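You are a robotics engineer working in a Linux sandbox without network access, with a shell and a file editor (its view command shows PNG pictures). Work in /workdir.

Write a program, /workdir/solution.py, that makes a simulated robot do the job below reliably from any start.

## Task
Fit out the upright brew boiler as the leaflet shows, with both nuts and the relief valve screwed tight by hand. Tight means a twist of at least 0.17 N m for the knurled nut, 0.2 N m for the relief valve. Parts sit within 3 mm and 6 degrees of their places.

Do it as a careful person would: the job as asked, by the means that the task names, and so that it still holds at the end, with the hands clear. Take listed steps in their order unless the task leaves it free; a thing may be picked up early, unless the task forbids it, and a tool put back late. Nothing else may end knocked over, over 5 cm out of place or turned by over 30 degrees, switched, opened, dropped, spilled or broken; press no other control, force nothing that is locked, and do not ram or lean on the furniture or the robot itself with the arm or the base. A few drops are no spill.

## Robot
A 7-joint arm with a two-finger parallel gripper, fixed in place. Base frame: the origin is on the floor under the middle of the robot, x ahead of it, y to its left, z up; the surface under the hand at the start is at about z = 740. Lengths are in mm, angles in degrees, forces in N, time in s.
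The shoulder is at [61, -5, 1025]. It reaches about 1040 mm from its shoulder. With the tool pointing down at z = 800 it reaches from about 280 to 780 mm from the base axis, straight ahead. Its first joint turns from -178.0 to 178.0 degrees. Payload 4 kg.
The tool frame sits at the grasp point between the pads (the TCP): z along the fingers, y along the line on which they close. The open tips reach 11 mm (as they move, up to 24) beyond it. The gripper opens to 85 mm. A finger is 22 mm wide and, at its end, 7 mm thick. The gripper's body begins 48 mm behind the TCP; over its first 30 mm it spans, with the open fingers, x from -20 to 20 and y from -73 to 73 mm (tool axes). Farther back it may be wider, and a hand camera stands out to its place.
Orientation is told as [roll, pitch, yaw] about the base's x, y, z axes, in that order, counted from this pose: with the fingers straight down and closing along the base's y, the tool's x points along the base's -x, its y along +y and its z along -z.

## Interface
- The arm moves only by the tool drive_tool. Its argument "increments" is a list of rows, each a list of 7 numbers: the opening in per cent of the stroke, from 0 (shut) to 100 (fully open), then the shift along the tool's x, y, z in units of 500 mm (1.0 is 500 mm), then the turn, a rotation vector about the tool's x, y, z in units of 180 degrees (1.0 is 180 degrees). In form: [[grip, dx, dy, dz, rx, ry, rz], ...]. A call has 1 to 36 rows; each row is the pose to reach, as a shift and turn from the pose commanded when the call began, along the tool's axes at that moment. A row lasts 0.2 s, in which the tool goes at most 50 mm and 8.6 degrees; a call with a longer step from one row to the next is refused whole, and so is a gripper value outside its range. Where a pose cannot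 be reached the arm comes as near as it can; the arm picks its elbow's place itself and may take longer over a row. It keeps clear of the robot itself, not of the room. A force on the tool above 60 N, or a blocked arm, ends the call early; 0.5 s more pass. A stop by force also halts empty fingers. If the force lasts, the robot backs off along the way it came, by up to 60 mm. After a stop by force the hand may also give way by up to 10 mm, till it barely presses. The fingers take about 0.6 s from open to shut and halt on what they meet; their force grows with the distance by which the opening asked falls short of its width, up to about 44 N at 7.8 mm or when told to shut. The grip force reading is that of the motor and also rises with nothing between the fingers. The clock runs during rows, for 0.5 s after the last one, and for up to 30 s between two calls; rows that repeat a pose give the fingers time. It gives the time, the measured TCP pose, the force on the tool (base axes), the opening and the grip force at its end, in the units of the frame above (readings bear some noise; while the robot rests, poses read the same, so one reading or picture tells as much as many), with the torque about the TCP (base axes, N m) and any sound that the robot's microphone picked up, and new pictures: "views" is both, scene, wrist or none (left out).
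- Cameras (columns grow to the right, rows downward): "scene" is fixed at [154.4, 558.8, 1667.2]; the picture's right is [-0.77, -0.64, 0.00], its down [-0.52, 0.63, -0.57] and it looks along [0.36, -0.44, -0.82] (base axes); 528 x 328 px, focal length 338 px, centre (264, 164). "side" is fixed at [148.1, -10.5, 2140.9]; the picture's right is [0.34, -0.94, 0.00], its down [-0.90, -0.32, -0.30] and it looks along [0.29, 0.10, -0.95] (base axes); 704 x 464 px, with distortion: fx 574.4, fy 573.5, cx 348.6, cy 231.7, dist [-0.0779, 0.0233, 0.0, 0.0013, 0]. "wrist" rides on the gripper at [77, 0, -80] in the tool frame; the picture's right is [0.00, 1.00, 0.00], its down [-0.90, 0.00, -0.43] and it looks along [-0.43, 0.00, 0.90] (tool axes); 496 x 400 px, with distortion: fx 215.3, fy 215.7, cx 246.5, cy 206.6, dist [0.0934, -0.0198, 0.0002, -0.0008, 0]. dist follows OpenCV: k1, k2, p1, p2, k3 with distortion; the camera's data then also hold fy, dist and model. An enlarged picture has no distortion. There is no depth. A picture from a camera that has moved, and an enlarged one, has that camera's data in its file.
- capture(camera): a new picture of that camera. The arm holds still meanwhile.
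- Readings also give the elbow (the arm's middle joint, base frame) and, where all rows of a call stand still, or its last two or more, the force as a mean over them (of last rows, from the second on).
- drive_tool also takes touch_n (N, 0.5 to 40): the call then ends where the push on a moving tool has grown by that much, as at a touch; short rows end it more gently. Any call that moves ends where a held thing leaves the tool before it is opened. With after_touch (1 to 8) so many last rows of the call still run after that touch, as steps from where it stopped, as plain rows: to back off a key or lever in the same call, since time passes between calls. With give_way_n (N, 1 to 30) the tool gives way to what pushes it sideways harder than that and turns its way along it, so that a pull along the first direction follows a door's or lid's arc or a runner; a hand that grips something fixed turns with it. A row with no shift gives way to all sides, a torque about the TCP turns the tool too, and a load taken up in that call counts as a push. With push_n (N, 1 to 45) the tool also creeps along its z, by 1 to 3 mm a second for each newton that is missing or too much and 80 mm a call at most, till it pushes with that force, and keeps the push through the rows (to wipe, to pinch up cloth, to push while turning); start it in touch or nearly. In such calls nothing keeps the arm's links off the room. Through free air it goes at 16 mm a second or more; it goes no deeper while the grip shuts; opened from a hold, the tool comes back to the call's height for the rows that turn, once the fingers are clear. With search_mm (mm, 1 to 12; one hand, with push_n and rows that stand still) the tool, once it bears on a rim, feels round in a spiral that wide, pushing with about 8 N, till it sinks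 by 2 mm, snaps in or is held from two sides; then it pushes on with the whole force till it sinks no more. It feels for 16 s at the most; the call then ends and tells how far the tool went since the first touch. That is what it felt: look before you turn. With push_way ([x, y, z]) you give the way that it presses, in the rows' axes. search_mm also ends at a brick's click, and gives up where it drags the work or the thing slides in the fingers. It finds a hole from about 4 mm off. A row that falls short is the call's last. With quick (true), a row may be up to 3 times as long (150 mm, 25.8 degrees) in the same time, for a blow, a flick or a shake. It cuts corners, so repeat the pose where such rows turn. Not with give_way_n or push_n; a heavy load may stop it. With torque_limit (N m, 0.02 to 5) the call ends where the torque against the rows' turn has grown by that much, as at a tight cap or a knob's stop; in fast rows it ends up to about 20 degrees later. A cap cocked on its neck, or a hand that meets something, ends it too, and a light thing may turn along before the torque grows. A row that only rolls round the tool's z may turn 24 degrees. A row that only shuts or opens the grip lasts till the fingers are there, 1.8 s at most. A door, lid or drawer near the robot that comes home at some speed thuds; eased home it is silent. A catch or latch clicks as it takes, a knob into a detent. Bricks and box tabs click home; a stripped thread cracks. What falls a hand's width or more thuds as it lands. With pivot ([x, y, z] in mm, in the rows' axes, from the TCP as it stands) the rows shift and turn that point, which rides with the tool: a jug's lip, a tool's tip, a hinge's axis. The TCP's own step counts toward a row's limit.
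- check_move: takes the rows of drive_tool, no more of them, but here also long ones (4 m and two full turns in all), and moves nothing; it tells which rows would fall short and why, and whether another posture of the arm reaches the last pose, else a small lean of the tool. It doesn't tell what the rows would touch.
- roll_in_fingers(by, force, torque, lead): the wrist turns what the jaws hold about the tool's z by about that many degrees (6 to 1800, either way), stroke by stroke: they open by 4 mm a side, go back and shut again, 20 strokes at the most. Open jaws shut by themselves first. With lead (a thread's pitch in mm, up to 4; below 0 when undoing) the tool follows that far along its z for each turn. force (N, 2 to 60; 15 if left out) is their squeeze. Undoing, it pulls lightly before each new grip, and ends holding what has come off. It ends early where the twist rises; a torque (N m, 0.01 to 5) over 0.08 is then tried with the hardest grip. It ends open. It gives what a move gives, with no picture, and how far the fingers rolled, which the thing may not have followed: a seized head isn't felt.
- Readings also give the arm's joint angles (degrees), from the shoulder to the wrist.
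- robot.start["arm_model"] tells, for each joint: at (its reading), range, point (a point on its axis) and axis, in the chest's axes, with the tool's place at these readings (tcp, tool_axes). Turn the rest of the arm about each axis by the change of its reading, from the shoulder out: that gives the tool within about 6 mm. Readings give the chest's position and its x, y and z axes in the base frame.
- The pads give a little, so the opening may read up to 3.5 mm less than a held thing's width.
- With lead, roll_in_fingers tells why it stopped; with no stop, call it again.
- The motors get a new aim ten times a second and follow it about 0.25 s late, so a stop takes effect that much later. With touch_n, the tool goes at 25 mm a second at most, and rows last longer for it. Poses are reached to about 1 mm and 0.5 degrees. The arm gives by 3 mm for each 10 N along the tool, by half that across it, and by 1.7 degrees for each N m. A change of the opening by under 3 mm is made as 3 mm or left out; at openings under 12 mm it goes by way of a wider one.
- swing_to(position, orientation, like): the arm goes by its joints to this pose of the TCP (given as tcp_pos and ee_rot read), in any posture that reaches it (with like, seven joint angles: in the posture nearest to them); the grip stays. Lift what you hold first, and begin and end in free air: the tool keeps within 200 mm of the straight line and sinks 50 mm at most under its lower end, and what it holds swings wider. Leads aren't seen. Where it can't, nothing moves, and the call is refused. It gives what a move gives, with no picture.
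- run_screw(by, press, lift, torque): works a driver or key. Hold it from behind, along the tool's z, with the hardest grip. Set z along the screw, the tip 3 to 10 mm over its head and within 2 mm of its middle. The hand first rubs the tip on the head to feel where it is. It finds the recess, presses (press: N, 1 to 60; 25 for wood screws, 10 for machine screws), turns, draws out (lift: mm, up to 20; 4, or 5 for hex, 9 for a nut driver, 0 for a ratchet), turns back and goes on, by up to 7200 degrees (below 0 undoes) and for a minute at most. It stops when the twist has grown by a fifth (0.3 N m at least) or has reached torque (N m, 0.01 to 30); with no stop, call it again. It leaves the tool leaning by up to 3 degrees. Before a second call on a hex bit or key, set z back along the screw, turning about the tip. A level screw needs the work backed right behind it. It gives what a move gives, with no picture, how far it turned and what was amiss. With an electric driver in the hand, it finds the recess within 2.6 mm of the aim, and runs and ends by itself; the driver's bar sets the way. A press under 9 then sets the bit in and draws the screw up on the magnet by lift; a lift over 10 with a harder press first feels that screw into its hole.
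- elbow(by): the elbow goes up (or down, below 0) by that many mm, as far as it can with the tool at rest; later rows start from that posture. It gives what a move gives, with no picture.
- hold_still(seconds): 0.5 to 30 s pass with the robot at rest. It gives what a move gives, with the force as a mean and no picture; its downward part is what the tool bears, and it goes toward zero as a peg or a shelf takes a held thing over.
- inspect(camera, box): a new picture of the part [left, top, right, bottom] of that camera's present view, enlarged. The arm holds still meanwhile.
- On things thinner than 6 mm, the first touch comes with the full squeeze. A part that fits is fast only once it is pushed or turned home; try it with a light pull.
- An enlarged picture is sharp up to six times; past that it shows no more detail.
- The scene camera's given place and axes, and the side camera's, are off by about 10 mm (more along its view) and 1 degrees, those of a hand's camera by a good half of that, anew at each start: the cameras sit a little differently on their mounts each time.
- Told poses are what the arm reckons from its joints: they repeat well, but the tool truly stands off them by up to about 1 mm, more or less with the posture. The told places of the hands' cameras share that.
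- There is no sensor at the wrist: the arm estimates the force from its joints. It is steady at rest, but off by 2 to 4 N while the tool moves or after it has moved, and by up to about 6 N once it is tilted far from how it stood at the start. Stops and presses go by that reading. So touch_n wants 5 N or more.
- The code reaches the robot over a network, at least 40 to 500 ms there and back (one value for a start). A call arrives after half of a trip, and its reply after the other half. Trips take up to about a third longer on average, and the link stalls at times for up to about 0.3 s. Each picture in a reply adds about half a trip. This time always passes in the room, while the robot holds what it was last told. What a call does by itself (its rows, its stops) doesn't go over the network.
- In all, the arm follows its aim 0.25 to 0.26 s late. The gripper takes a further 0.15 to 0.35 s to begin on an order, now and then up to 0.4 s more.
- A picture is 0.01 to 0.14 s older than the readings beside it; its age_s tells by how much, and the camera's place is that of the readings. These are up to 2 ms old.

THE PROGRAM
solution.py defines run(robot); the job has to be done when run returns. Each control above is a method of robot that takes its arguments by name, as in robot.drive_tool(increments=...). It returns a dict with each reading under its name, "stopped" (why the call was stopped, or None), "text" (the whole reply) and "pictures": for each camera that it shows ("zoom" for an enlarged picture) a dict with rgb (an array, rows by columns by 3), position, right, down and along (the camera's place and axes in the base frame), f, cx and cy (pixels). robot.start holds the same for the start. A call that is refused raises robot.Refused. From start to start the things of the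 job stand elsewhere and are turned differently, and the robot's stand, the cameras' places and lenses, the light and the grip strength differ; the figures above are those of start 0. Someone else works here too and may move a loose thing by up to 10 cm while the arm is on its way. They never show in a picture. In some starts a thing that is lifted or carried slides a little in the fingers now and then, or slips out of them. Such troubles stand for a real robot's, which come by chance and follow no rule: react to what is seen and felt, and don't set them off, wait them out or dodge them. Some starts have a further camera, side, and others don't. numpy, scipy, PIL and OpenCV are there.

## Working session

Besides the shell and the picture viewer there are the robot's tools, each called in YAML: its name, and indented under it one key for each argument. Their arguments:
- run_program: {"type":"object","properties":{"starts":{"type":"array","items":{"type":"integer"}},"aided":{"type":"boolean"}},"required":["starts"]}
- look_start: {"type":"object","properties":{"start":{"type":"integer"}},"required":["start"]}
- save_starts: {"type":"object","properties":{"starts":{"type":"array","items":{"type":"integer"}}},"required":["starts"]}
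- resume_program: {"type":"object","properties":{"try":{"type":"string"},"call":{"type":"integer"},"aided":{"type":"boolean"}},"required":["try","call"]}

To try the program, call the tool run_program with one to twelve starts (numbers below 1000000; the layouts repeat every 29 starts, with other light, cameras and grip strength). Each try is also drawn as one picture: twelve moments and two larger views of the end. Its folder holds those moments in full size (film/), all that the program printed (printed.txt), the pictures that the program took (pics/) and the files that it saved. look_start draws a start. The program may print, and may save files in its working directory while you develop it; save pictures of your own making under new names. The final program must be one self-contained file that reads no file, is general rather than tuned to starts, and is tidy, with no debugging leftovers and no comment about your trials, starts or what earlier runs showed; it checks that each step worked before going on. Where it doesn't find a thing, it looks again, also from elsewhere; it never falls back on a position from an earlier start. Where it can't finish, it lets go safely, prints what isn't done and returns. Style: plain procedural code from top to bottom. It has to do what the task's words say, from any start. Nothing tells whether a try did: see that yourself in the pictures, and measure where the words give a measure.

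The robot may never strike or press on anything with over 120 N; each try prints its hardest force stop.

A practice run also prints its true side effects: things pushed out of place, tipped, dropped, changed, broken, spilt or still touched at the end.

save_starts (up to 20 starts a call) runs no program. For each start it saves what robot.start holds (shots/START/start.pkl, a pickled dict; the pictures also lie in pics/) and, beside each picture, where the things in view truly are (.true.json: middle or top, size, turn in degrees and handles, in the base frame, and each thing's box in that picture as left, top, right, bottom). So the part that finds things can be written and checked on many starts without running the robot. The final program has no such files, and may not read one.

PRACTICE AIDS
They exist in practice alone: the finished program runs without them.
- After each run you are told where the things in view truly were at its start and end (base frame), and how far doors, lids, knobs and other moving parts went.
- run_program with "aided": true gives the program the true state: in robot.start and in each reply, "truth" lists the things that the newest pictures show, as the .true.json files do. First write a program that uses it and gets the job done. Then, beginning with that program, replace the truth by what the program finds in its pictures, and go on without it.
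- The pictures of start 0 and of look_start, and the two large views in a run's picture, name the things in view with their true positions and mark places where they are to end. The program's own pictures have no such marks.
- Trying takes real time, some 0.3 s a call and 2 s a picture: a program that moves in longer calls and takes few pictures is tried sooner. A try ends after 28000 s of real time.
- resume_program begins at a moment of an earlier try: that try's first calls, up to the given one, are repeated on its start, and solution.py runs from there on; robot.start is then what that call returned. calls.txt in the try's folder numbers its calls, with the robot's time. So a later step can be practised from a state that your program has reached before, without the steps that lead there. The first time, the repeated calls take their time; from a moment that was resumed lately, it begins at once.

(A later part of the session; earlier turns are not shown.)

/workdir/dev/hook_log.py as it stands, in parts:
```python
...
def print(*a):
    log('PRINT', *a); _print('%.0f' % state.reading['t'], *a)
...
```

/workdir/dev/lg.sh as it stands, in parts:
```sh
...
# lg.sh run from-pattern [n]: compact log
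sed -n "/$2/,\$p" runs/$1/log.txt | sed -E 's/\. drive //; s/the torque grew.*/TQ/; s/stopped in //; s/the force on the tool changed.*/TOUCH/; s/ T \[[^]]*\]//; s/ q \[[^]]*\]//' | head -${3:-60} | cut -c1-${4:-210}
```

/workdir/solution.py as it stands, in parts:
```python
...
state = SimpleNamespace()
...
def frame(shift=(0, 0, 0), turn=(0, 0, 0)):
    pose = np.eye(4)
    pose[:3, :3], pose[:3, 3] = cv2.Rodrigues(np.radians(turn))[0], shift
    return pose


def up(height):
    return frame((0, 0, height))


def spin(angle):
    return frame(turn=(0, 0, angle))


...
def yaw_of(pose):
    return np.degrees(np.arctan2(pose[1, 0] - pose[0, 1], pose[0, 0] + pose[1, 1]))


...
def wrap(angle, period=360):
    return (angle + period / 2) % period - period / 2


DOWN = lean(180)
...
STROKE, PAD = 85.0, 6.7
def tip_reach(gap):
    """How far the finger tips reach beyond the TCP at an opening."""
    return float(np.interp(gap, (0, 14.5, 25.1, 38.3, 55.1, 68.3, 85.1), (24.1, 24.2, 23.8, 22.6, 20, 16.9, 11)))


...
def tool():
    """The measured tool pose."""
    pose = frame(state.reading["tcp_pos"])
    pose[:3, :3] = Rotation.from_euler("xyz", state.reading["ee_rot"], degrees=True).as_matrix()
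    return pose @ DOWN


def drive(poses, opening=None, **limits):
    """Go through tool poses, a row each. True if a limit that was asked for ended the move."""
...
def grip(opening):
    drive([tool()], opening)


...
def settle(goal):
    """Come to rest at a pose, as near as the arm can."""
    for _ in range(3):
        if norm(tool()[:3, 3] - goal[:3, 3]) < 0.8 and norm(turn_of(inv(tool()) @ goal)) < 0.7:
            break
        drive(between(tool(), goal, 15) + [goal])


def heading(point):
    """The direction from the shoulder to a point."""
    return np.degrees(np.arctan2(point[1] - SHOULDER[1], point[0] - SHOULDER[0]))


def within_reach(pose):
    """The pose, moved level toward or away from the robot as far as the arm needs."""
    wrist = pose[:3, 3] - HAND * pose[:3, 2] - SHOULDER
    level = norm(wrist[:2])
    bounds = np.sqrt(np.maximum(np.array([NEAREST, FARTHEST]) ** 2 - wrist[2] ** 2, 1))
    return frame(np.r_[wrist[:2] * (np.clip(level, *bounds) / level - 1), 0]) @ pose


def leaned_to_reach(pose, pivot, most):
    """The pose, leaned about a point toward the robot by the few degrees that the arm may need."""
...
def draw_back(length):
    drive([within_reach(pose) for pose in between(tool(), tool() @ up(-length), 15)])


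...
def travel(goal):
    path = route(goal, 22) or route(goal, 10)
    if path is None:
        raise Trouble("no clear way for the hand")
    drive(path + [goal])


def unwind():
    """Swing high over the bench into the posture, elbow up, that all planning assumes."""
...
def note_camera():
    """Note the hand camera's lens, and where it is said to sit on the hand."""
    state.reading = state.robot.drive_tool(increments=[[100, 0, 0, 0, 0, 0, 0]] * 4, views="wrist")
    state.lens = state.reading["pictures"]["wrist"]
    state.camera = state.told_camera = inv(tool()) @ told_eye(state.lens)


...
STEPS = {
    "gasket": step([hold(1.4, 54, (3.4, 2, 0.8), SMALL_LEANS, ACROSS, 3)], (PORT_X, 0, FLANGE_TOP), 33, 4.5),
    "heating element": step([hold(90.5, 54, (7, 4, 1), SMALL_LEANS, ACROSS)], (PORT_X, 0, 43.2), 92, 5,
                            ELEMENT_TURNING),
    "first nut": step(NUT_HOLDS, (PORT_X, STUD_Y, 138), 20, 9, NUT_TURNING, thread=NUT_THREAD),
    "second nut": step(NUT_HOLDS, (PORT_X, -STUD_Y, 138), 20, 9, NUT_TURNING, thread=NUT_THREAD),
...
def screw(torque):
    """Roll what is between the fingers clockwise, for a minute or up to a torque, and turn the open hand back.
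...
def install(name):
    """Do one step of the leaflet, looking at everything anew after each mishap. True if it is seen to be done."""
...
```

run_program:
  starts: [0,4]
  aided: true

```text
start 0: the program ran to its end; ended at 1031 s after 423 calls; force stops 0; side effects: none; picture: runs/020_start0/film.png
truly, at the start (base frame, mm): upright brew boiler middle [588.0, 162.0, 816.0], turned 21.0 degrees; flange gasket middle [574.0, 465.0, 757.0], turned -77.0 degrees; coiled heating element middle [607.0, -189.0, 790.0], turned 31.0 degrees; thermostat probe middle [628.0, -14.0, 787.0], turned -86.0 degrees; copper washer middle [591.0, 382.0, 757.0], turned -77.0 degrees; knurled nut middle [351.0, 418.0, 746.0], turned 62.0 degrees; knurled nut middle [393.0, 314.0, 746.0], turned 101.0 degrees; relief valve middle [586.0, 0.0, 760.0], turned -164.0 degrees; kitting board middle [587.0, -67.0, 790.0], turned -86.0 degrees
truly, at the end (base frame, mm): upright brew boiler middle [587.0, 162.0, 816.0], turned 21.0 degrees; flange gasket middle [566.0, 154.0, 867.0], turned 21.0 degrees; coiled heating element middle [567.0, 154.0, 833.0], turned 21.0 degrees; thermostat probe middle [628.0, -14.0, 787.0], turned -86.0 degrees; copper washer middle [625.0, 177.0, 869.0], turned -60.0 degrees; knurled nut middle [351.0, 418.0, 746.0], turned 62.0 degrees; knurled nut middle [554.0, 188.0, 884.0], turned 108.0 degrees; relief valve middle [626.0, 177.0, 895.0], turned 133.0 degrees; leaflet middle [858.0, 161.0, 873.0], turned -89.0 degrees; kitting board middle [587.0, -67.0, 790.0], turned -86.0 degrees; kitting board middle [542.0, 411.0, 748.0], turned -77.0 degrees
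184 placed [21.0, 121.0]
257 (830.0, False) [21.0, 14.0]
326 (830.0, False) [21.0, -98.0]
381 (483.0, True) [21.0, 132.0]
394 open [-0.05, -0.05, -0.05, -0.05, -0.05]
407 shut 44.1 [-0.05, -0.04, -0.03, -0.04, -0.04] [21.0, 132.0]
420 0 -71.3 0.0 [0.0, 0.0, -0.01, -0.01, -0.07] [21.0, 129.0]
432 1 -73.8 0.04 [-0.18, -0.12, -0.1, -0.07, -0.08] [21.0, 127.0]
445 2 -76.4 0.12 [0.05, 0.01, 0.0, -0.02, -0.02] [21.0, 124.0]
458 3 -78.6 0.02 [0.15, 0.08, 0.0, -0.18, 0.03] [21.0, 121.0]
471 4 -81.3 0.03 [0.18, -0.05, 0.01, 0.24, -0.06] [21.0, 118.0]
483 5 -83.6 0.39 [0.04, 0.09, 0.15, 0.28, 0.08] [21.0, 116.0]
496 6 -86.0 0.17 [0.3, 0.16, 0.32, 0.04, 0.31] [21.0, 113.0]
509 7 -88.3 0.07 [-0.25, -0.08, 0.0, 0.13, -0.2] [21.0, 111.0]
521 8 -91.0 0.28 [0.01, 0.02, -0.08, 0.04, -0.22] [21.0, 109.0]
534 9 -93.5 0.28 [0.06, -0.18, -0.02, -0.01, 0.05] [21.0, 109.0]
547 10 -96.0 0.29 [0.19, 0.08, 0.04, 0.06, -0.05] [21.0, 108.0]
560 open [-0.12, -0.12, -0.12, -0.12, -0.12] [21.0, 108.0]
710 placed [21.0, 141.0]
780 (800.0, False) [21.0, 62.0]
846 (621.0, True) [21.0, 147.0]
859 open [-0.13, -0.12, -0.13, -0.12, -0.13]
871 shut 44.0 [0.11, 0.1, -0.03, 0.07, 0.04] [21.0, 147.0]
884 0 -75.0 -0.01 [-0.08, -0.07, 0.07, -0.06, 0.04] [21.0, 145.0]
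896 1 -77.6 -0.02 [0.03, -0.07, -0.22, -0.14, -0.04] [21.0, 145.0]
910 2 -79.8 0.07 [0.1, -0.02, -0.21, -0.18, 0.13] [21.0, 143.0]
922 3 -82.3 0.1 [-0.13, 0.14, -0.12, 0.03, 0.19] [21.0, 142.0]
935 4 -84.7 0.31 [0.19, -0.09, 0.2, -0.09, -0.06] [21.0, 140.0]
948 5 -87.2 0.13 [0.0, 0.09, 0.06, 0.24, 0.22] [21.0, 139.0]
961 6 -89.9 0.23 [-0.1, 0.23, 0.16, 0.05, -0.11] [21.0, 137.0]
974 7 -91.9 0.35 [0.46, 0.17, 0.35, 0.08, 0.19] [21.0, 136.0]
986 8 -94.4 0.32 [0.09, 0.16, -0.11, 0.18, 0.24] [21.0, 134.0]
999 9 -96.7 0.45 [0.12, 0.21, 0.06, 0.05, 0.19] [21.0, 133.0]
1012 10 -99.9 0.2 [0.12, -0.16, 0.24, -0.17, -0.17] [21.0, 133.0]
1025 open [-0.03, -0.03, -0.03, -0.03, -0.03] [21.0, 133.0]

start 4: the program ran to its end; ended at 1006 s after 435 calls; force stops 0; side effects: none; picture: runs/020_start4/film.png
truly, at the start (base frame, mm): upright brew boiler middle [549.0, 161.0, 816.0], turned 33.0 degrees; flange gasket middle [674.0, 466.0, 757.0], turned -105.0 degrees; coiled heating element middle [614.0, -46.0, 798.0], turned -47.0 degrees; thermostat probe middle [663.0, -86.0, 787.0], turned -124.0 degrees; copper washer middle [649.0, 384.0, 757.0], turned -105.0 degrees; knurled nut middle [600.0, 392.0, 754.0], turned -60.0 degrees; knurled nut middle [438.0, 327.0, 746.0], turned -27.0 degrees; relief valve middle [513.0, -52.0, 759.0], turned 53.0 degrees
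truly, at the end (base frame, mm): upright brew boiler middle [548.0, 164.0, 816.0], turned 32.0 degrees; flange gasket middle [529.0, 152.0, 867.0], turned 33.0 degrees; coiled heating element middle [530.0, 152.0, 833.0], turned -148.0 degrees; thermostat probe middle [663.0, -86.0, 787.0], turned -124.0 degrees; copper washer middle [582.0, 185.0, 869.0], turned -83.0 degrees; knurled nut middle [600.0, 392.0, 754.0], turned -60.0 degrees; knurled nut middle [510.0, 182.0, 884.0], turned 4.0 degrees; relief valve middle [582.0, 186.0, 895.0], turned 91.0 degrees; leaflet middle [872.0, 193.0, 873.0], turned -98.0 degrees; kitting board middle [620.0, 433.0, 748.0], turned -105.0 degrees; kitting board middle [597.0, -102.0, 790.0], turned -124.0 degrees
224 placed [32.0, 0.0]
299 (840.0, False) [32.0, -114.0]
370 (840.0, False) [32.0, 129.0]
415 (450.0, True) [32.0, 15.0]
427 open [-0.03, -0.04, -0.04, -0.03, -0.03]
440 shut 23.1 [-0.1, -0.1, -0.1, -0.09, -0.1] [32.0, 15.0]
453 0 -70.6 -0.2 [-0.21, -0.22, -0.22, -0.21, -0.22] [32.0, 12.0]
465 1 -72.9 -0.16 [-0.14, -0.16, -0.15, -0.14, -0.16] [32.0, 10.0]
478 2 -75.4 -0.03 [-0.07, -0.08, -0.09, -0.1, -0.09] [32.0, 7.0]
491 3 -77.8 -0.09 [-0.14, -0.15, -0.17, -0.19, -0.2] [32.0, 5.0]
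503 4 -80.3 -0.06 [-0.14, -0.11, -0.15, -0.13, -0.15] [32.0, 4.0]
516 5 -82.9 -0.09 [-0.1, -0.12, -0.13, -0.18, -0.16] [32.0, 4.0]
528 6 -85.4 -0.11 [-0.16, -0.18, -0.21, -0.2, -0.2] [32.0, 4.0]
541 7 -87.9 -0.23 [-0.25, -0.24, -0.31, -0.29, -0.29] [32.0, 4.0]
554 8 -90.5 -0.09 [-0.07, -0.13, -0.16, -0.15, -0.16] [32.0, 4.0]
566 9 -93.2 -0.2 [-0.25, -0.26, -0.29, -0.28, -0.29] [32.0, 4.0]
579 10 -95.6 -0.27 [-0.29, -0.32, -0.28, -0.26, -0.33] [32.0, 4.0]
592 open [-0.28, -0.29, -0.27, -0.28, -0.26] [32.0, 4.0]
693 placed [32.0, 92.0]
765 (820.0, False) [32.0, -7.0]
820 (601.0, True) [32.0, 95.0]
834 open [-0.13, -0.11, -0.12, -0.12, -0.04]
846 shut 22.3 [-0.14, -0.02, -0.02, -0.01, -0.02] [32.0, 95.0]
859 0 -73.1 0.01 [-0.01, -0.02, -0.07, -0.12, -0.01] [32.0, 94.0]
872 1 -75.1 0.14 [0.03, 0.05, -0.03, -0.06, -0.04] [32.0, 92.0]
884 2 -77.9 0.19 [0.15, 0.11, 0.05, 0.07, 0.07] [32.0, 92.0]
897 3 -80.4 0.0 [-0.05, -0.14, -0.2, -0.08, 0.0] [32.0, 91.0]
910 4 -83.0 0.01 [-0.1, 0.07, 0.04, 0.06, 0.0] [32.0, 91.0]
922 5 -85.5 -0.02 [-0.04, -0.1, -0.07, -0.2, -0.19] [32.0, 91.0]
936 6 -88.0 0.0 [-0.08, 0.05, -0.09, 0.01, -0.08] [32.0, 91.0]
948 7 -90.5 0.09 [0.06, 0.06, 0.0, -0.06, -0.03] [32.0, 91.0]
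961 8 -93.2 0.03 [-0.03, -0.11, -0.11, -0.1, 0.02] [32.0, 91.0]
974 9 -95.4 -0.07 [-0.16, -0.2, -0.12, -0.17, -0.18] [32.0, 91.0]
986 10 -98.1 -0.21 [-0.17, -0.16, -0.33, -0.34, -0.35] [32.0, 91.0]
1000 open [-0.11, -0.11, -0.12, -0.11, -0.12] [32.0, 91.0]
```

```bash
cd /workdir && cat > dev/e4.py <<'E'

def vy(w):
    t = state.robot.capture(camera='wrist').get('truth') or []
    return [x['yaw'] for x in t if (w in x['name'] or 'boiler' in x['name']) and x['centre'][2] > 800]
def tighten(name):
    thread, sp = STEPS[name].thread, state.things[name][1]; seat = sp[:3, 3]; w = name.split()[-1]; R = state.robot
    def at(h, yaw, width=thread.width):
        tips = seat + (0, 0, h)
        return leaned_to_reach(frame(tips, (0, 0, yaw)) @ DOWN @ up(-tip_reach(width)), tips + (0, 0, 4), 10)
    start = at(thread.tips, heading(seat) + 270)
    grip(thread.width + 9)
    travel(within_reach(start @ up(-25))); settle(start); print('placed', vy(w), 'seat yaw', yaw_of(sp))
    total = 0
    for k in range(6):
        settle(start); grip(thread.width - 3); r = screw(0.07); total += r[0]
        print(r, vy(w))
        if r[1] and total > (2100 if w == 'nut' else 1390): break
    def nip(h, rate, n):
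        p = at(h, heading(seat) + 270); settle(p); grip(0); g = state.reading['gripper_force'], state.reading['finger_gap']
        drive([tool() @ spin(rate * k) for k in range(1, n + 1)]); T = state.reading['wrist_torque'][2]; grip(thread.width + 9)
        print('nip', h, rate, n, g, T, vy(w))
    nip(thread.tips, 2, 12); nip(thread.tips, 2, 12); nip(thread.tips, 8, 6); nip(thread.tips, 8, 6)
    h = 2 if w == 'nut' else 25
    nip(h, 8, 6); nip(h, 8, 6); nip(h, 20, 4); nip(h, 20, 4)
    if w == 'valve':
        y = heading(seat) + 230; y += wrap(yaw_of(sp) - y, 60); grip(38)
        for a, b in ((2, 0), (2, 4), (6, 4), (10, 4)):
            p = at(10, y - a, 25); settle(p); grip(0); g = state.reading['gripper_force'], state.reading['finger_gap'], state.reading['ee_rot'][2], vy(w)
            drive([tool() @ spin(b * k / 3) for k in range(1, 4)]); T = state.reading['wrist_torque'][2], state.reading['finger_gap']; grip(38)
            print('hex', a, b, g, T, vy(w))
    draw_back(50)
def _run(robot):
    vars(state).update(robot=robot, reading=robot.start, calibrated=False, cast=None, opening=STROKE, held=None, width=0, things={}, fitted={})
    unwind(); note_camera()
    for name in ('gasket', 'heating element', 'first nut', 'copper washer', 'relief valve'): install(name)
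E
cat src/*.py dev/hook_log.py dev/e4.py > solution.py
```

```text
(no output)
```

run_program:
  starts: [1,4,19,5]
  aided: true

```text
start 1: the program ran to its end; ended at 790 s after 350 calls; force stops 0; side effects: none; picture: runs/021_start1/film.png
truly, at the start (base frame, mm): upright brew boiler middle [601.0, 154.0, 816.0], turned -60.0 degrees; flange gasket middle [629.0, 450.0, 757.0], turned -84.0 degrees; coiled heating element middle [723.0, -123.0, 790.0], turned -103.0 degrees; thermostat probe middle [638.0, -55.0, 787.0], turned -79.0 degrees; copper washer middle [636.0, 365.0, 757.0], turned -84.0 degrees; knurled nut middle [456.0, 539.0, 746.0], turned 103.0 degrees; knurled nut middle [500.0, 411.0, 754.0], turned -34.0 degrees; relief valve middle [447.0, -25.0, 752.0], turned -95.0 degrees; kitting board middle [604.0, -113.0, 790.0], turned -79.0 degrees
truly, at the end (base frame, mm): upright brew boiler middle [600.0, 154.0, 816.0], turned -60.0 degrees; flange gasket middle [589.0, 173.0, 867.0], turned -60.0 degrees; coiled heating element middle [589.0, 173.0, 833.0], turned -61.0 degrees; thermostat probe middle [638.0, -55.0, 787.0], turned -79.0 degrees; copper washer middle [620.0, 118.0, 869.0], turned -141.0 degrees; knurled nut middle [621.0, 191.0, 884.0], turned 60.0 degrees; knurled nut middle [500.0, 411.0, 754.0], turned -34.0 degrees; relief valve middle [620.0, 118.0, 895.0], turned 49.0 degrees; leaflet middle [838.0, 290.0, 873.0], turned -86.0 degrees; kitting board middle [604.0, -113.0, 790.0], turned -79.0 degrees; kitting board middle [591.0, 400.0, 748.0], turned -84.0 degrees
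152 Trouble with the first nut: the fingers did not close on the first nut.
236 placed [-60.0, 66.0] seat yaw 45.54508411143724
302 (810.0, False) [-60.0, -25.0]
370 (810.0, False) [-59.0, -116.0]
427 (514.0, True) [-59.0, 87.0]
434 nip 5 2 12 (42.6, 24.8) 0.41 [-59.0, 71.0]
442 nip 5 2 12 (42.7, 24.8) 0.41 [-59.0, 70.0]
447 nip 5 8 6 (43.0, 24.8) 0.28 [-59.0, 65.0]
456 nip 5 8 6 (42.9, 24.4) 0.12 [-59.0, 64.0]
464 nip 2 8 6 (43.0, 24.0) 0.17 [-59.0, 63.0]
472 nip 2 8 6 (42.8, 24.0) 0.35 [-59.0, 62.0]
478 nip 2 20 4 (42.5, 24.4) 0.28 [-59.0, 62.0]
486 nip 2 20 4 (43.2, 24.4) 0.29 [-59.0, 61.0]
590 placed [-59.0, 60.0] seat yaw -59.34286720868732
658 (820.0, False) [-59.0, -42.0]
712 (601.0, True) [-60.0, 66.0]
720 nip 36 2 12 (43.2, 22.8) 0.3 [-60.0, 57.0]
726 nip 36 2 12 (42.5, 22.0) 0.33 [-60.0, 54.0]
732 nip 36 8 6 (42.9, 22.4) 0.44 [-60.0, 54.0]
738 nip 36 8 6 (43.2, 22.4) 0.35 [-60.0, 53.0]
745 nip 25 8 6 (43.6, 22.4) 0.42 [-60.0, 53.0]
751 nip 25 8 6 (42.1, 22.4) 0.28 [-60.0, 52.0]
757 nip 25 20 4 (42.8, 22.4) 0.38 [-60.0, 51.0]
764 nip 25 20 4 (42.5, 22.8) 0.28 [-60.0, 51.0]
772 hex 2 0 (42.6, 26.8, -121.5, [-60.0, 51.0]) (-0.14, 26.8) [-60.0, 51.0]
778 hex 2 4 (42.7, 26.8, -121.4, [-60.0, 51.0]) (-0.21, 25.6) [-60.0, 51.0]
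782 hex 6 4 (42.4, 25.6, -125.6, [-60.0, 52.0]) (0.55, 25.2) [-60.0, 51.0]
786 hex 10 4 (43.0, 25.2, -128.8, [-60.0, 51.0]) (0.87, 25.2) [-60.0, 49.0]

start 4: the program ran to its end; ended at 765 s after 336 calls; force stops 0; side effects: none; picture: runs/021_start4/film.png
truly, at the start (base frame, mm): upright brew boiler middle [549.0, 161.0, 816.0], turned 33.0 degrees; flange gasket middle [674.0, 466.0, 757.0], turned -105.0 degrees; coiled heating element middle [614.0, -46.0, 798.0], turned -47.0 degrees; thermostat probe middle [663.0, -86.0, 787.0], turned -124.0 degrees; copper washer middle [649.0, 384.0, 757.0], turned -105.0 degrees; knurled nut middle [600.0, 392.0, 754.0], turned -60.0 degrees; knurled nut middle [438.0, 327.0, 746.0], turned -27.0 degrees; relief valve middle [513.0, -52.0, 759.0], turned 53.0 degrees
truly, at the end (base frame, mm): upright brew boiler middle [549.0, 161.0, 816.0], turned 33.0 degrees; flange gasket middle [531.0, 149.0, 867.0], turned -147.0 degrees; coiled heating element middle [531.0, 150.0, 833.0], turned -147.0 degrees; thermostat probe middle [663.0, -86.0, 787.0], turned -124.0 degrees; copper washer middle [584.0, 184.0, 869.0], turned 85.0 degrees; knurled nut middle [600.0, 392.0, 754.0], turned -60.0 degrees; knurled nut middle [511.0, 179.0, 884.0], turned -5.0 degrees; relief valve middle [584.0, 184.0, 895.0], turned 149.0 degrees; leaflet middle [872.0, 193.0, 873.0], turned -98.0 degrees; kitting board middle [620.0, 433.0, 748.0], turned -105.0 degrees; kitting board middle [597.0, -102.0, 790.0], turned -124.0 degrees
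159 Trouble with the first nut: the fingers did not close on the first nut.
239 placed [33.0, -4.0] seat yaw 33.14681771665303
306 (840.0, False) [33.0, -115.0]
385 (1020.0, False) [33.0, -52.0]
415 (264.0, True) [33.0, 10.0]
422 nip 5 2 12 (22.9, 24.4) -0.03 [33.0, -2.0]
430 nip 5 2 12 (23.0, 24.9) -0.07 [33.0, -4.0]
436 nip 5 8 6 (22.9, 24.9) 0.0 [33.0, -4.0]
443 nip 5 8 6 (22.7, 24.9) 0.04 [33.0, -4.0]
450 nip 2 8 6 (22.6, 24.9) 0.01 [33.0, -5.0]
458 nip 2 8 6 (22.5, 24.9) -0.06 [33.0, -5.0]
465 nip 2 20 4 (22.5, 24.9) -0.06 [33.0, -5.0]
472 nip 2 20 4 (23.0, 24.9) -0.08 [33.0, -5.0]
569 placed [33.0, 153.0] seat yaw 33.31735437297308
644 (1000.0, False) [33.0, -127.0]
686 (438.0, True) [33.0, 159.0]
692 nip 36 2 12 (23.0, 22.3) -0.09 [33.0, 155.0]
699 nip 36 2 12 (22.9, 22.3) -0.03 [33.0, 154.0]
705 nip 36 8 6 (23.3, 22.0) -0.1 [33.0, 154.0]
712 nip 36 8 6 (22.9, 22.3) -0.1 [33.0, 153.0]
718 nip 25 8 6 (23.1, 22.3) 0.02 [33.0, 153.0]
725 nip 25 8 6 (22.9, 22.3) -0.03 [33.0, 153.0]
733 nip 25 20 4 (23.2, 22.3) -0.25 [33.0, 153.0]
740 nip 25 20 4 (23.0, 22.3) -0.05 [33.0, 152.0]
748 hex 2 0 (23.7, 25.2, -88.6, [33.0, 152.0]) (0.03, 25.2) [33.0, 152.0]
752 hex 2 4 (23.0, 25.2, -88.5, [33.0, 152.0]) (0.29, 25.5) [33.0, 150.0]
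756 hex 6 4 (22.8, 25.5, -92.1, [33.0, 150.0]) (0.21, 26.4) [33.0, 150.0]
760 hex 10 4 (23.2, 26.4, -96.3, [33.0, 150.0]) (0.1, 27.3) [33.0, 149.0]

start 19: the program ran to its end; ended at 808 s after 313 calls; force stops 0; side effects: none; picture: runs/021_start19/film.png
truly, at the start (base frame, mm): upright brew boiler middle [734.0, 108.0, 816.0], turned -23.0 degrees; flange gasket middle [704.0, 355.0, 757.0], turned -90.0 degrees; coiled heating element middle [557.0, 19.0, 790.0], turned 160.0 degrees; thermostat probe middle [748.0, -204.0, 787.0], turned -126.0 degrees; copper washer middle [701.0, 270.0, 757.0], turned -90.0 degrees; knurled nut middle [567.0, 439.0, 746.0], turned -14.0 degrees; knurled nut middle [481.0, 284.0, 746.0], turned -128.0 degrees; relief valve middle [634.0, -147.0, 760.0], turned -24.0 degrees; kitting board middle [660.0, 310.0, 748.0], turned -90.0 degrees
truly, at the end (base frame, mm): upright brew boiler middle [733.0, 107.0, 816.0], turned -23.0 degrees; flange gasket middle [713.0, 115.0, 867.0], turned -24.0 degrees; coiled heating element middle [713.0, 116.0, 833.0], turned -23.0 degrees; thermostat probe middle [748.0, -204.0, 787.0], turned -126.0 degrees; copper washer middle [771.0, 90.0, 869.0], turned 165.0 degrees; knurled nut middle [567.0, 439.0, 746.0], turned -14.0 degrees; knurled nut middle [727.0, 148.0, 884.0], turned -95.0 degrees; relief valve middle [770.0, 90.0, 895.0], turned 92.0 degrees; leaflet middle [975.0, 77.0, 873.0], turned -87.0 degrees; kitting board middle [660.0, 310.0, 748.0], turned -90.0 degrees; kitting board middle [683.0, -218.0, 790.0], turned -126.0 degrees
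200 placed [-23.0, -94.0] seat yaw 22.28080053951542
272 (970.0, False) [-23.0, 16.0]
342 (790.0, False) [-23.0, -53.0]
383 (381.0, True) [-23.0, -90.0]
391 nip 5 2 12 (23.7, 24.5) 0.23 [-23.0, -93.0]
400 nip 5 2 12 (23.7, 23.9) 0.01 [-23.0, -93.0]
407 nip 5 8 6 (24.1, 23.9) 0.09 [-23.0, -94.0]
415 nip 5 8 6 (24.1, 24.5) 0.1 [-23.0, -94.0]
425 nip 2 8 6 (24.0, 24.5) 0.1 [-23.0, -94.0]
432 nip 2 8 6 (23.7, 24.5) 0.24 [-23.0, -94.0]
440 nip 2 20 4 (24.3, 24.5) 0.12 [-23.0, -95.0]
448 nip 2 20 4 (23.8, 24.5) 0.05 [-23.0, -95.0]
570 placed [-23.0, 97.0] seat yaw 37.17054535940502
637 (790.0, False) [-23.0, 10.0]
708 (613.0, True) [-23.0, 103.0]
716 nip 36 2 12 (23.7, 23.2) 0.14 [-23.0, 98.0]
726 nip 36 2 12 (24.4, 23.2) 0.14 [-23.0, 97.0]
732 nip 36 8 6 (23.9, 23.2) 0.31 [-23.0, 97.0]
742 nip 36 8 6 (23.8, 23.6) 0.23 [-23.0, 97.0]
749 nip 25 8 6 (23.7, 23.6) 0.16 [-23.0, 96.0]
757 nip 25 8 6 (24.0, 23.9) 0.2 [-23.0, 96.0]
765 nip 25 20 4 (24.1, 23.6) 0.33 [-23.0, 95.0]
774 nip 25 20 4 (23.8, 23.9) 0.28 [-23.0, 95.0]
782 hex 2 0 (24.0, 25.1, -145.0, [-23.0, 95.0]) (0.09, 25.1) [-23.0, 95.0]
787 hex 2 4 (24.0, 25.1, -145.0, [-23.0, 95.0]) (0.39, 25.7) [-23.0, 94.0]
796 hex 6 4 (23.5, 25.7, -148.4, [-23.0, 94.0]) (0.5, 26.4) [-23.0, 93.0]
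801 hex 10 4 (24.4, 26.4, -152.6, [-23.0, 93.0]) (0.51, 26.7) [-23.0, 92.0]

start 5: the program ran to its end; ended at 1273 s after 625 calls; force stops 0; side effects: none; picture: runs/021_start5/film.png
truly, at the start (base frame, mm): upright brew boiler middle [704.0, 129.0, 816.0], turned 78.0 degrees; flange gasket middle [643.0, 377.0, 757.0], turned -93.0 degrees; coiled heating element middle [520.0, -122.0, 790.0], turned 171.0 degrees; thermostat probe middle [759.0, -59.0, 787.0], turned -65.0 degrees; copper washer middle [636.0, 293.0, 757.0], turned -93.0 degrees; knurled nut middle [638.0, 516.0, 746.0], turned -104.0 degrees; knurled nut middle [594.0, 309.0, 754.0], turned -83.0 degrees; relief valve middle [577.0, -19.0, 752.0], turned 28.0 degrees
truly, at the end (base frame, mm): upright brew boiler middle [704.0, 129.0, 816.0], turned 78.0 degrees; flange gasket middle [699.0, 107.0, 867.0], turned -102.0 degrees; coiled heating element middle [699.0, 108.0, 833.0], turned -103.0 degrees; thermostat probe middle [759.0, -59.0, 787.0], turned -65.0 degrees; copper washer middle [734.0, -126.0, 749.0], turned -174.0 degrees; knurled nut middle [664.0, 115.0, 884.0], turned -34.0 degrees; knurled nut middle [594.0, 309.0, 754.0], turned -83.0 degrees; relief valve middle [712.0, 169.0, 895.0], turned -162.0 degrees; kitting board middle [597.0, 335.0, 748.0], turned -93.0 degrees; leaflet middle [1003.0, 127.0, 873.0], turned -89.0 degrees; kitting board middle [739.0, -123.0, 790.0], turned -65.0 degrees
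180 placed [78.0, -32.0] seat yaw 77.59074341364551
257 (990.0, False) [78.0, 56.0]
339 (980.0, False) [78.0, 157.0]
360 (171.0, True) [78.0, -27.0]
367 nip 5 2 12 (22.5, 24.8) 0.08 [78.0, -29.0]
374 nip 5 2 12 (22.7, 24.4) 0.19 [78.0, -30.0]
382 nip 5 8 6 (22.9, 24.4) 0.09 [78.0, -32.0]
390 nip 5 8 6 (22.9, 24.4) 0.05 [78.0, -33.0]
396 nip 2 8 6 (22.3, 24.4) 0.04 [78.0, -33.0]
403 nip 2 8 6 (23.3, 24.4) 0.15 [78.0, -33.0]
410 nip 2 20 4 (22.7, 23.9) 0.0 [78.0, -34.0]
418 nip 2 20 4 (23.1, 23.9) 0.11 [78.0, -34.0]
506 Trouble with the copper washer: there is no place to set the copper washer down.
602 Trouble with the copper washer: there is no place to set the copper washer down.
697 Trouble with the copper washer: there is no place to set the copper washer down.
759 Trouble with the copper washer: the boiler is no longer where it was.
805 Trouble with the copper washer: the boiler is no longer where it was.
851 Trouble with the copper washer: there is no place to set the copper washer down.
859 Trouble with the relief valve: there is no place to set the relief valve down.
904 Trouble with the relief valve: there is no place to set the relief valve down.
949 Trouble with the relief valve: the part left the fingers.
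1053 placed [78.0, -162.0] seat yaw 77.69885538966251
1122 (770.0, False) [78.0, 148.0]
1187 (623.0, True) [78.0, -140.0]
1198 nip 36 2 12 (22.8, 22.8) 0.13 [78.0, -151.0]
1205 nip 36 2 12 (22.8, 22.0) 0.29 [78.0, -161.0]
1211 nip 36 8 6 (23.2, 22.8) 0.34 [78.0, -162.0]
1218 nip 36 8 6 (22.7, 22.8) 0.32 [78.0, -162.0]
1227 nip 25 8 6 (22.6, 22.8) 0.19 [78.0, -162.0]
1234 nip 25 8 6 (22.7, 22.8) 0.32 [78.0, -162.0]
1240 nip 25 20 4 (22.9, 22.8) 0.25 [78.0, -162.0]
1248 nip 25 20 4 (22.6, 22.8) 0.21 [78.0, -162.0]
1255 hex 2 0 (22.6, 25.6, -104.0, [78.0, -162.0]) (0.23, 25.6) [78.0, -162.0]
1259 hex 2 4 (22.8, 25.6, -104.0, [78.0, -162.0]) (0.46, 26.5) [78.0, -162.0]
1263 hex 6 4 (22.9, 26.5, -108.0, [78.0, -162.0]) (0.43, 27.2) [78.0, -162.0]
1267 hex 10 4 (22.8, 27.2, -112.4, [78.0, -162.0]) (0.31, 27.6) [78.0, -162.0]
```

```bash
cd /workdir && sed -n '/> install copper/,$p' runs/021_start5/log.txt | sed -E 's/\. drive //; s/ T \[[^]]*\]//; s/ q \[[^]]*\]//; s/the force on the tool changed.*/TOUCH/' | head -90 | cut -c1-230
```

```text
 422.8 #160 > install copper washer
 422.8 #160   > take copper washer
 422.8 #160     < plan_grasp copper washer parking None slant 0 goal [635.6 293.1 775.2] spare 12 flat 0 cpu 0.2
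 422.8 #161     n=9 g=33.0  -> [533.7, 299.7, 853.1] [-0.1, 0.3, -104.4] gap 32.8 F [1.2, -1.1, 0.5]  
 425.7 #162     snap 33
 425.7 #163     n=5 g=33.0  -> [636.3, 292.2, 851.6] [0.2, 0.0, -105.0] gap 32.8 F [-0.2, 0.4, 0.8]  
 427.5 #164     snap 34
 427.5 #164     < locate copper washer [635.5 292.5 756. ] yaw 7.4 tilt 0.0 sure 0.72 truth [([636.0, 293.0, 757.0], -93.0, 0)] cpu 0.2
 427.5 #164     < plan_grasp copper washer parking None slant 0 goal [635.3 292.6 776.8] spare 12 flat 0 cpu 0.2
 427.5 #164     > pick copper washer
 427.5 #165       n=1 g=36.0  -> [636.2, 292.3, 851.8] [0.2, 0.0, -105.0] gap 36.0 F [-0.4, 0.3, 0.7]  
 429.4 #166       n=3 g=36.0  -> [635.3, 292.9, 802.6] [-0.2, -0.1, -97.7] gap 36.0 F [1.1, 0.5, 0.7]  
 430.6 #167       n=2 g=36.0  -> [635.3, 292.1, 795.1] [-0.1, -0.1, -97.7] gap 36.0 F [0.8, -0.8, -0.1]  
 431.6 #168       n=5 g=36.0 {'touch_n': 8} -> [635.2, 292.9, 776.7] [0.1, 0.1, -97.3] gap 36.0 F [0.2, -1.2, 0.9]  
 433.2 #169       n=1 g=21.0  -> [635.3, 292.5, 776.5] [0.1, 0.1, -97.3] gap 23.9 F [0.6, -1.5, 1.1]  
 434.6 #170       n=3 g=21.0  -> [635.5, 292.6, 811.8] [0.1, 0.1, -97.3] gap 23.9 F [0.4, 0.0, -0.5]  
 435.8 #170   > put_in copper washer
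 435.8 #171     n=11 g=21.0  -> [700.1, 54.9, 995.0] [0.4, 0.1, -87.5] gap 23.9 F [1.1, -1.0, -0.6]  
 438.8 #172     snap 35
 438.8 #172       fit boiler [703.8 129.1 814.9] yaw 77.7 tilt 0.3 moved [-0.2  0.1  0. ] [ 0.  -0.   0.1] support 0.83
 438.8 #172     < track_boiler True [704.2 129.3 739.1] yaw 77.7 tilt 0.3 truth [([704.0, 129.0, 816.0], 78.0, 0)] cpu 0.1
 438.8 #173     snap 36
 438.8 #173     held moved True [-0.3 -0.2  0.3] [ 0.   0.1 -0. ] world [700.4  54.2 974.1] yaw 17.2 tilt 0.3 truth [([700.0, 55.0, 976.0], -83.0, 0)]
 438.8 #174     n=5 g=21.0  -> [711.2, 170.3, 909.6] [0.4, 0.3, -86.6] gap 23.7 F [1.0, -0.6, 1.1]  
 441.3 #175     n=2 g=21.0  -> [712.5, 169.1, 909.0] [0.3, 0.3, -87.1] gap 23.7 F [0.3, -1.4, -0.2]  
 442.3 #176     n=11 g=21.0 {'touch_n': 6} -> [712.2, 169.7, 893.7] [0.3, 0.3, -87.1] gap 23.7 F [1.4, 0.7, -0.4] stopped in row 9: TOUCH
 444.8 #177     n=3 g=21.0  -> [712.2, 169.7, 909.5] [0.4, 0.3, -87.1] gap 23.7 F [0.1, 0.0, 0.5]  
 446.0 #178     n=8 g=21.0  -> [726.4, 72.3, 996.9] [0.3, -0.5, -42.1] gap 23.7 F [0.0, -0.3, 0.1]  
 448.3 #179     snap 37
 448.3 #179       fit boiler [703.8 129.1 814.9] yaw 77.5 tilt 0.3 moved [0. 0. 0.] [-0.   0.  -0.2] support 0.83
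 448.3 #179     < track_boiler True [704.1 129.3 739.1] yaw 77.5 tilt 0.3 truth [([704.0, 129.0, 816.0], 78.0, 0)] cpu 0.1
 448.3 #180     snap 38
 448.3 #180     held moved True [-1.  -0.1 -0.5] [  0. -20.  -0.] world [727.8  71.1 976.5] yaw 62.5 tilt 20.5 truth [([726.0, 73.0, 982.0], -34.0, 28)]
 448.3 #181     n=7 g=21.0  -> [714.0, 163.7, 906.8] [5.7, 16.4, -40.4] gap 23.7 F [-0.3, -0.9, 0.6]  
 451.1 #182     n=2 g=21.0  -> [714.4, 165.0, 908.5] [5.5, 16.8, -40.5] gap 23.7 F [-1.0, 0.2, 0.3]  
 452.1 #183     n=11 g=21.0 {'touch_n': 6} -> [715.9, 164.6, 894.4] [5.7, 16.4, -39.9] gap 23.7 F [-0.5, -0.2, -1.0] stopped in row 9: TOUCH
 454.6 #184     n=3 g=21.0  -> [714.5, 165.3, 907.8] [5.7, 16.4, -40.4] gap 23.7 F [0.2, 1.1, 1.8]  
 455.8 #185     n=34 g=21.0  -> [688.7, 167.9, 975.2] [0.1, 20.1, 122.7] gap 23.7 F [0.3, -1.4, 0.8]  
 463.3 #186     snap 39
 463.3 #186       fit boiler [704.2 129.  814.9] yaw 77.8 tilt 0.3 moved [-0.  -0.5 -0. ] [ 0.  -0.   0.3] support 0.88
 463.3 #186     < track_boiler True [704.6 129.2 739.1] yaw 77.8 tilt 0.3 truth [([704.0, 129.0, 816.0], 78.0, 0)] cpu 0.1
 463.3 #187     snap 40
 463.3 #187     held moved True [-0.4 -0.2 -1. ] [  0. -20.   0.] world [691.5 164.  956.3] yaw -132.7 tilt 19.9 truth [([692.0, 162.0, 962.0], 130.0, 7)]
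 463.3 #188     n=4 g=21.0  -> [704.8, 179.1, 905.0] [-0.6, 39.6, 122.7] gap 23.7 F [1.6, -0.6, 1.3]  
 465.6 #189     n=2 g=21.0  -> [706.4, 178.4, 903.6] [0.1, 40.1, 123.2] gap 23.7 F [1.6, -1.3, 0.6]  
 466.6 #190     n=2 g=21.0  -> [705.1, 178.6, 904.5] [0.1, 40.1, 123.2] gap 23.7 F [1.6, -1.5, 0.7]  
 467.6 #191     n=11 g=21.0 {'touch_n': 6} -> [705.0, 179.4, 890.9] [-0.7, 40.1, 122.6] gap 23.7 F [-0.5, 0.3, 1.4] stopped in row 8: TOUCH
 469.9 #192     n=3 g=21.0  -> [706.1, 178.3, 904.6] [-0.2, 40.1, 123.0] gap 23.7 F [1.3, -0.9, -1.3]  
 471.1 #193     n=29 g=21.0  -> [697.6, 132.3, 968.2] [0.0, 40.4, -132.2] gap 23.7 F [1.7, 0.2, -0.8]  
 477.6 #194     snap 41
 477.6 #194       fit boiler [703.9 129.4 814.9] yaw 77.4 tilt 0.3 moved [0.3 0.4 0. ] [-0.   0.  -0.5] support 0.79
 477.6 #194     < track_boiler True [704.3 129.6 739.1] yaw 77.4 tilt 0.3 truth [([704.0, 129.0, 816.0], 78.0, 0)] cpu 0.1
 477.6 #195     snap 42
 477.6 #195     held moved True [ 0.1 -0.  -0.1] [-6.4 -0.   7.6] world [704.8 140.6 952.3] yaw -37.4 tilt 0.4 truth [([705.0, 140.0, 958.0], -125.0, 13)]
 477.6 #196     n=3 g=21.0  -> [708.2, 160.3, 903.2] [0.3, 40.3, -122.0] gap 23.7 F [2.0, 1.1, 0.4]  
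 479.7 #197     n=2 g=21.0  -> [707.1, 160.7, 904.6] [0.3, 40.3, -122.0] gap 23.7 F [2.7, 0.1, 0.9]  
 480.7 #198     n=2 g=21.0  -> [708.0, 160.5, 903.6] [0.2, 40.3, -122.6] gap 23.7 F [2.2, -2.1, 0.6]  
 481.8 #199     n=11 g=21.0 {'touch_n': 6} -> [707.4, 160.2, 892.2] [0.3, 40.2, -122.1] gap 23.7 F [0.5, -0.4, 1.7] stopped in row 8: TOUCH
 483.9 #200     n=2 g=21.0  -> [707.9, 161.2, 905.0] [0.4, 40.2, -122.0] gap 23.7 F [2.4, 0.9, -0.3]  
 484.9 #201     n=22 g=21.0  -> [703.4, 137.2, 967.5] [-0.2, 40.6, 162.4] gap 23.7 F [2.3, -0.3, 1.7]  
 490.1 #202     snap 43
 490.1 #202       fit boiler [702.7 129.2 814.9] yaw 78.0 tilt 0.3 moved [-0.5  1.2  0. ] [ 0.  -0.   0.6] support 0.69
 490.1 #202     < track_boiler True [703.  129.4 739.1] yaw 78.0 tilt 0.3 truth [([704.0, 129.0, 816.0], 78.0, 0)] cpu 0.1
 490.1 #203     snap 44
 490.1 #203     held moved True [ 0.2  0.  -0.3] [ 0.  0. -0.] world [714.  134.2 952.1] yaw -102.7 tilt 0.6 truth [([714.0, 134.0, 957.0], 170.0, 12)]
 490.1 #204     n=3 g=21.0  -> [699.2, 170.3, 902.9] [0.4, 40.0, 163.2] gap 23.7 F [1.5, 0.9, 1.5]  
 492.1 #205     n=2 g=21.0  -> [700.4, 171.3, 904.7] [-0.4, 40.0, 163.2] gap 23.7 F [0.5, 1.9, 0.1]  
 493.1 #206     n=2 g=21.0  -> [700.3, 170.4, 903.4] [-0.3, 40.5, 163.3] gap 23.7 F [3.3, -0.8, 0.8]  
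 494.1 #207     n=11 g=21.0 {'touch_n': 6} -> [699.7, 171.6, 891.0] [-0.3, 40.4, 162.8] gap 23.7 F [3.0, -0.2, 2.0] stopped in row 8: TOUCH
 496.4 #208     n=3 g=21.0  -> [700.3, 169.8, 903.2] [0.4, 39.9, 163.2] gap 23.7 F [2.9, 1.5, -0.1]  
 497.6 #209     n=10 g=21.0  -> [706.8, 135.0, 968.2] [-0.7, 40.0, 117.7] gap 23.7 F [1.6, -0.6, 1.2]  
 500.3 #210     snap 45
 500.3 #210       fit boiler [702.9 129.5 814.9] yaw 77.9 tilt 0.3 moved [ 0.4 -0.2 -0. ] [-0.   0.  -0.1] support 0.61
 500.3 #210     < track_boiler True [703.3 129.7 739.1] yaw 77.9 tilt 0.3 truth [([704.0, 129.0, 816.0], 78.0, 0)] cpu 0.1
 500.3 #211     snap 46
 500.3 #211     held moved True [ 0.1  0.  -0.2] [ 0.  0. -0.] world [712.2 125.6 952.9] yaw -147.0 tilt 0.7 truth [([712.0, 126.0, 958.0], 126.0, 12)]
 500.3 #212     n=4 g=21.0  -> [706.8, 178.9, 903.5] [0.1, 40.0, 118.3] gap 23.7 F [1.0, 0.3, 1.7]  
 502.5 #213     n=11 g=21.0 {'touch_n': 6} -> [706.6, 179.9, 890.8] [0.2, 40.0, 118.4] gap 23.7 F [3.2, -0.8, 1.5] stopped in row 8: TOUCH
 504.8 #214     n=3 g=21.0  -> [707.5, 178.7, 904.0] [-0.8, 40.0, 117.2] gap 23.7 F [0.4, 0.6, 0.1]  
 506.0 #214     > park copper washer
 506.0 #215       snap 47
 506.0 #215       held moved True [ 0.1 -0.  -0.1] [ 0. -0. -0.] world [712.9 169.3 888.8] yaw -147.4 tilt 0.7 truth [([713.0, 170.0, 893.0], 125.0, 12)]
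 506.0 #215   PRINT Trouble with the copper washer: there is no place to set the copper washer down.
 506.0 #215   > recover 
 506.0 #216     n=9 g=21.0  -> [708.0, 179.4, 1003.6] [-0.8, 39.9, 117.3] gap 23.7 F [0.7, -0.7, 0.7]  
 509.1 #216   > survey copper washer
 509.1 #217     n=34 g=21.0  -> [490.5, -221.0, 1071.2] [-0.2, -0.1, -83.9] gap 23.7 F [1.7, -0.3, 0.6]  
 516.7 #218     snap 48
 516.7 #219     n=6 g=21.0  -> [489.4, -49.2, 1069.9] [0.3, 0.1, -77.2] gap 23.7 F [-0.4, 0.7, 0.9]  
 518.7 #220     snap 49
```

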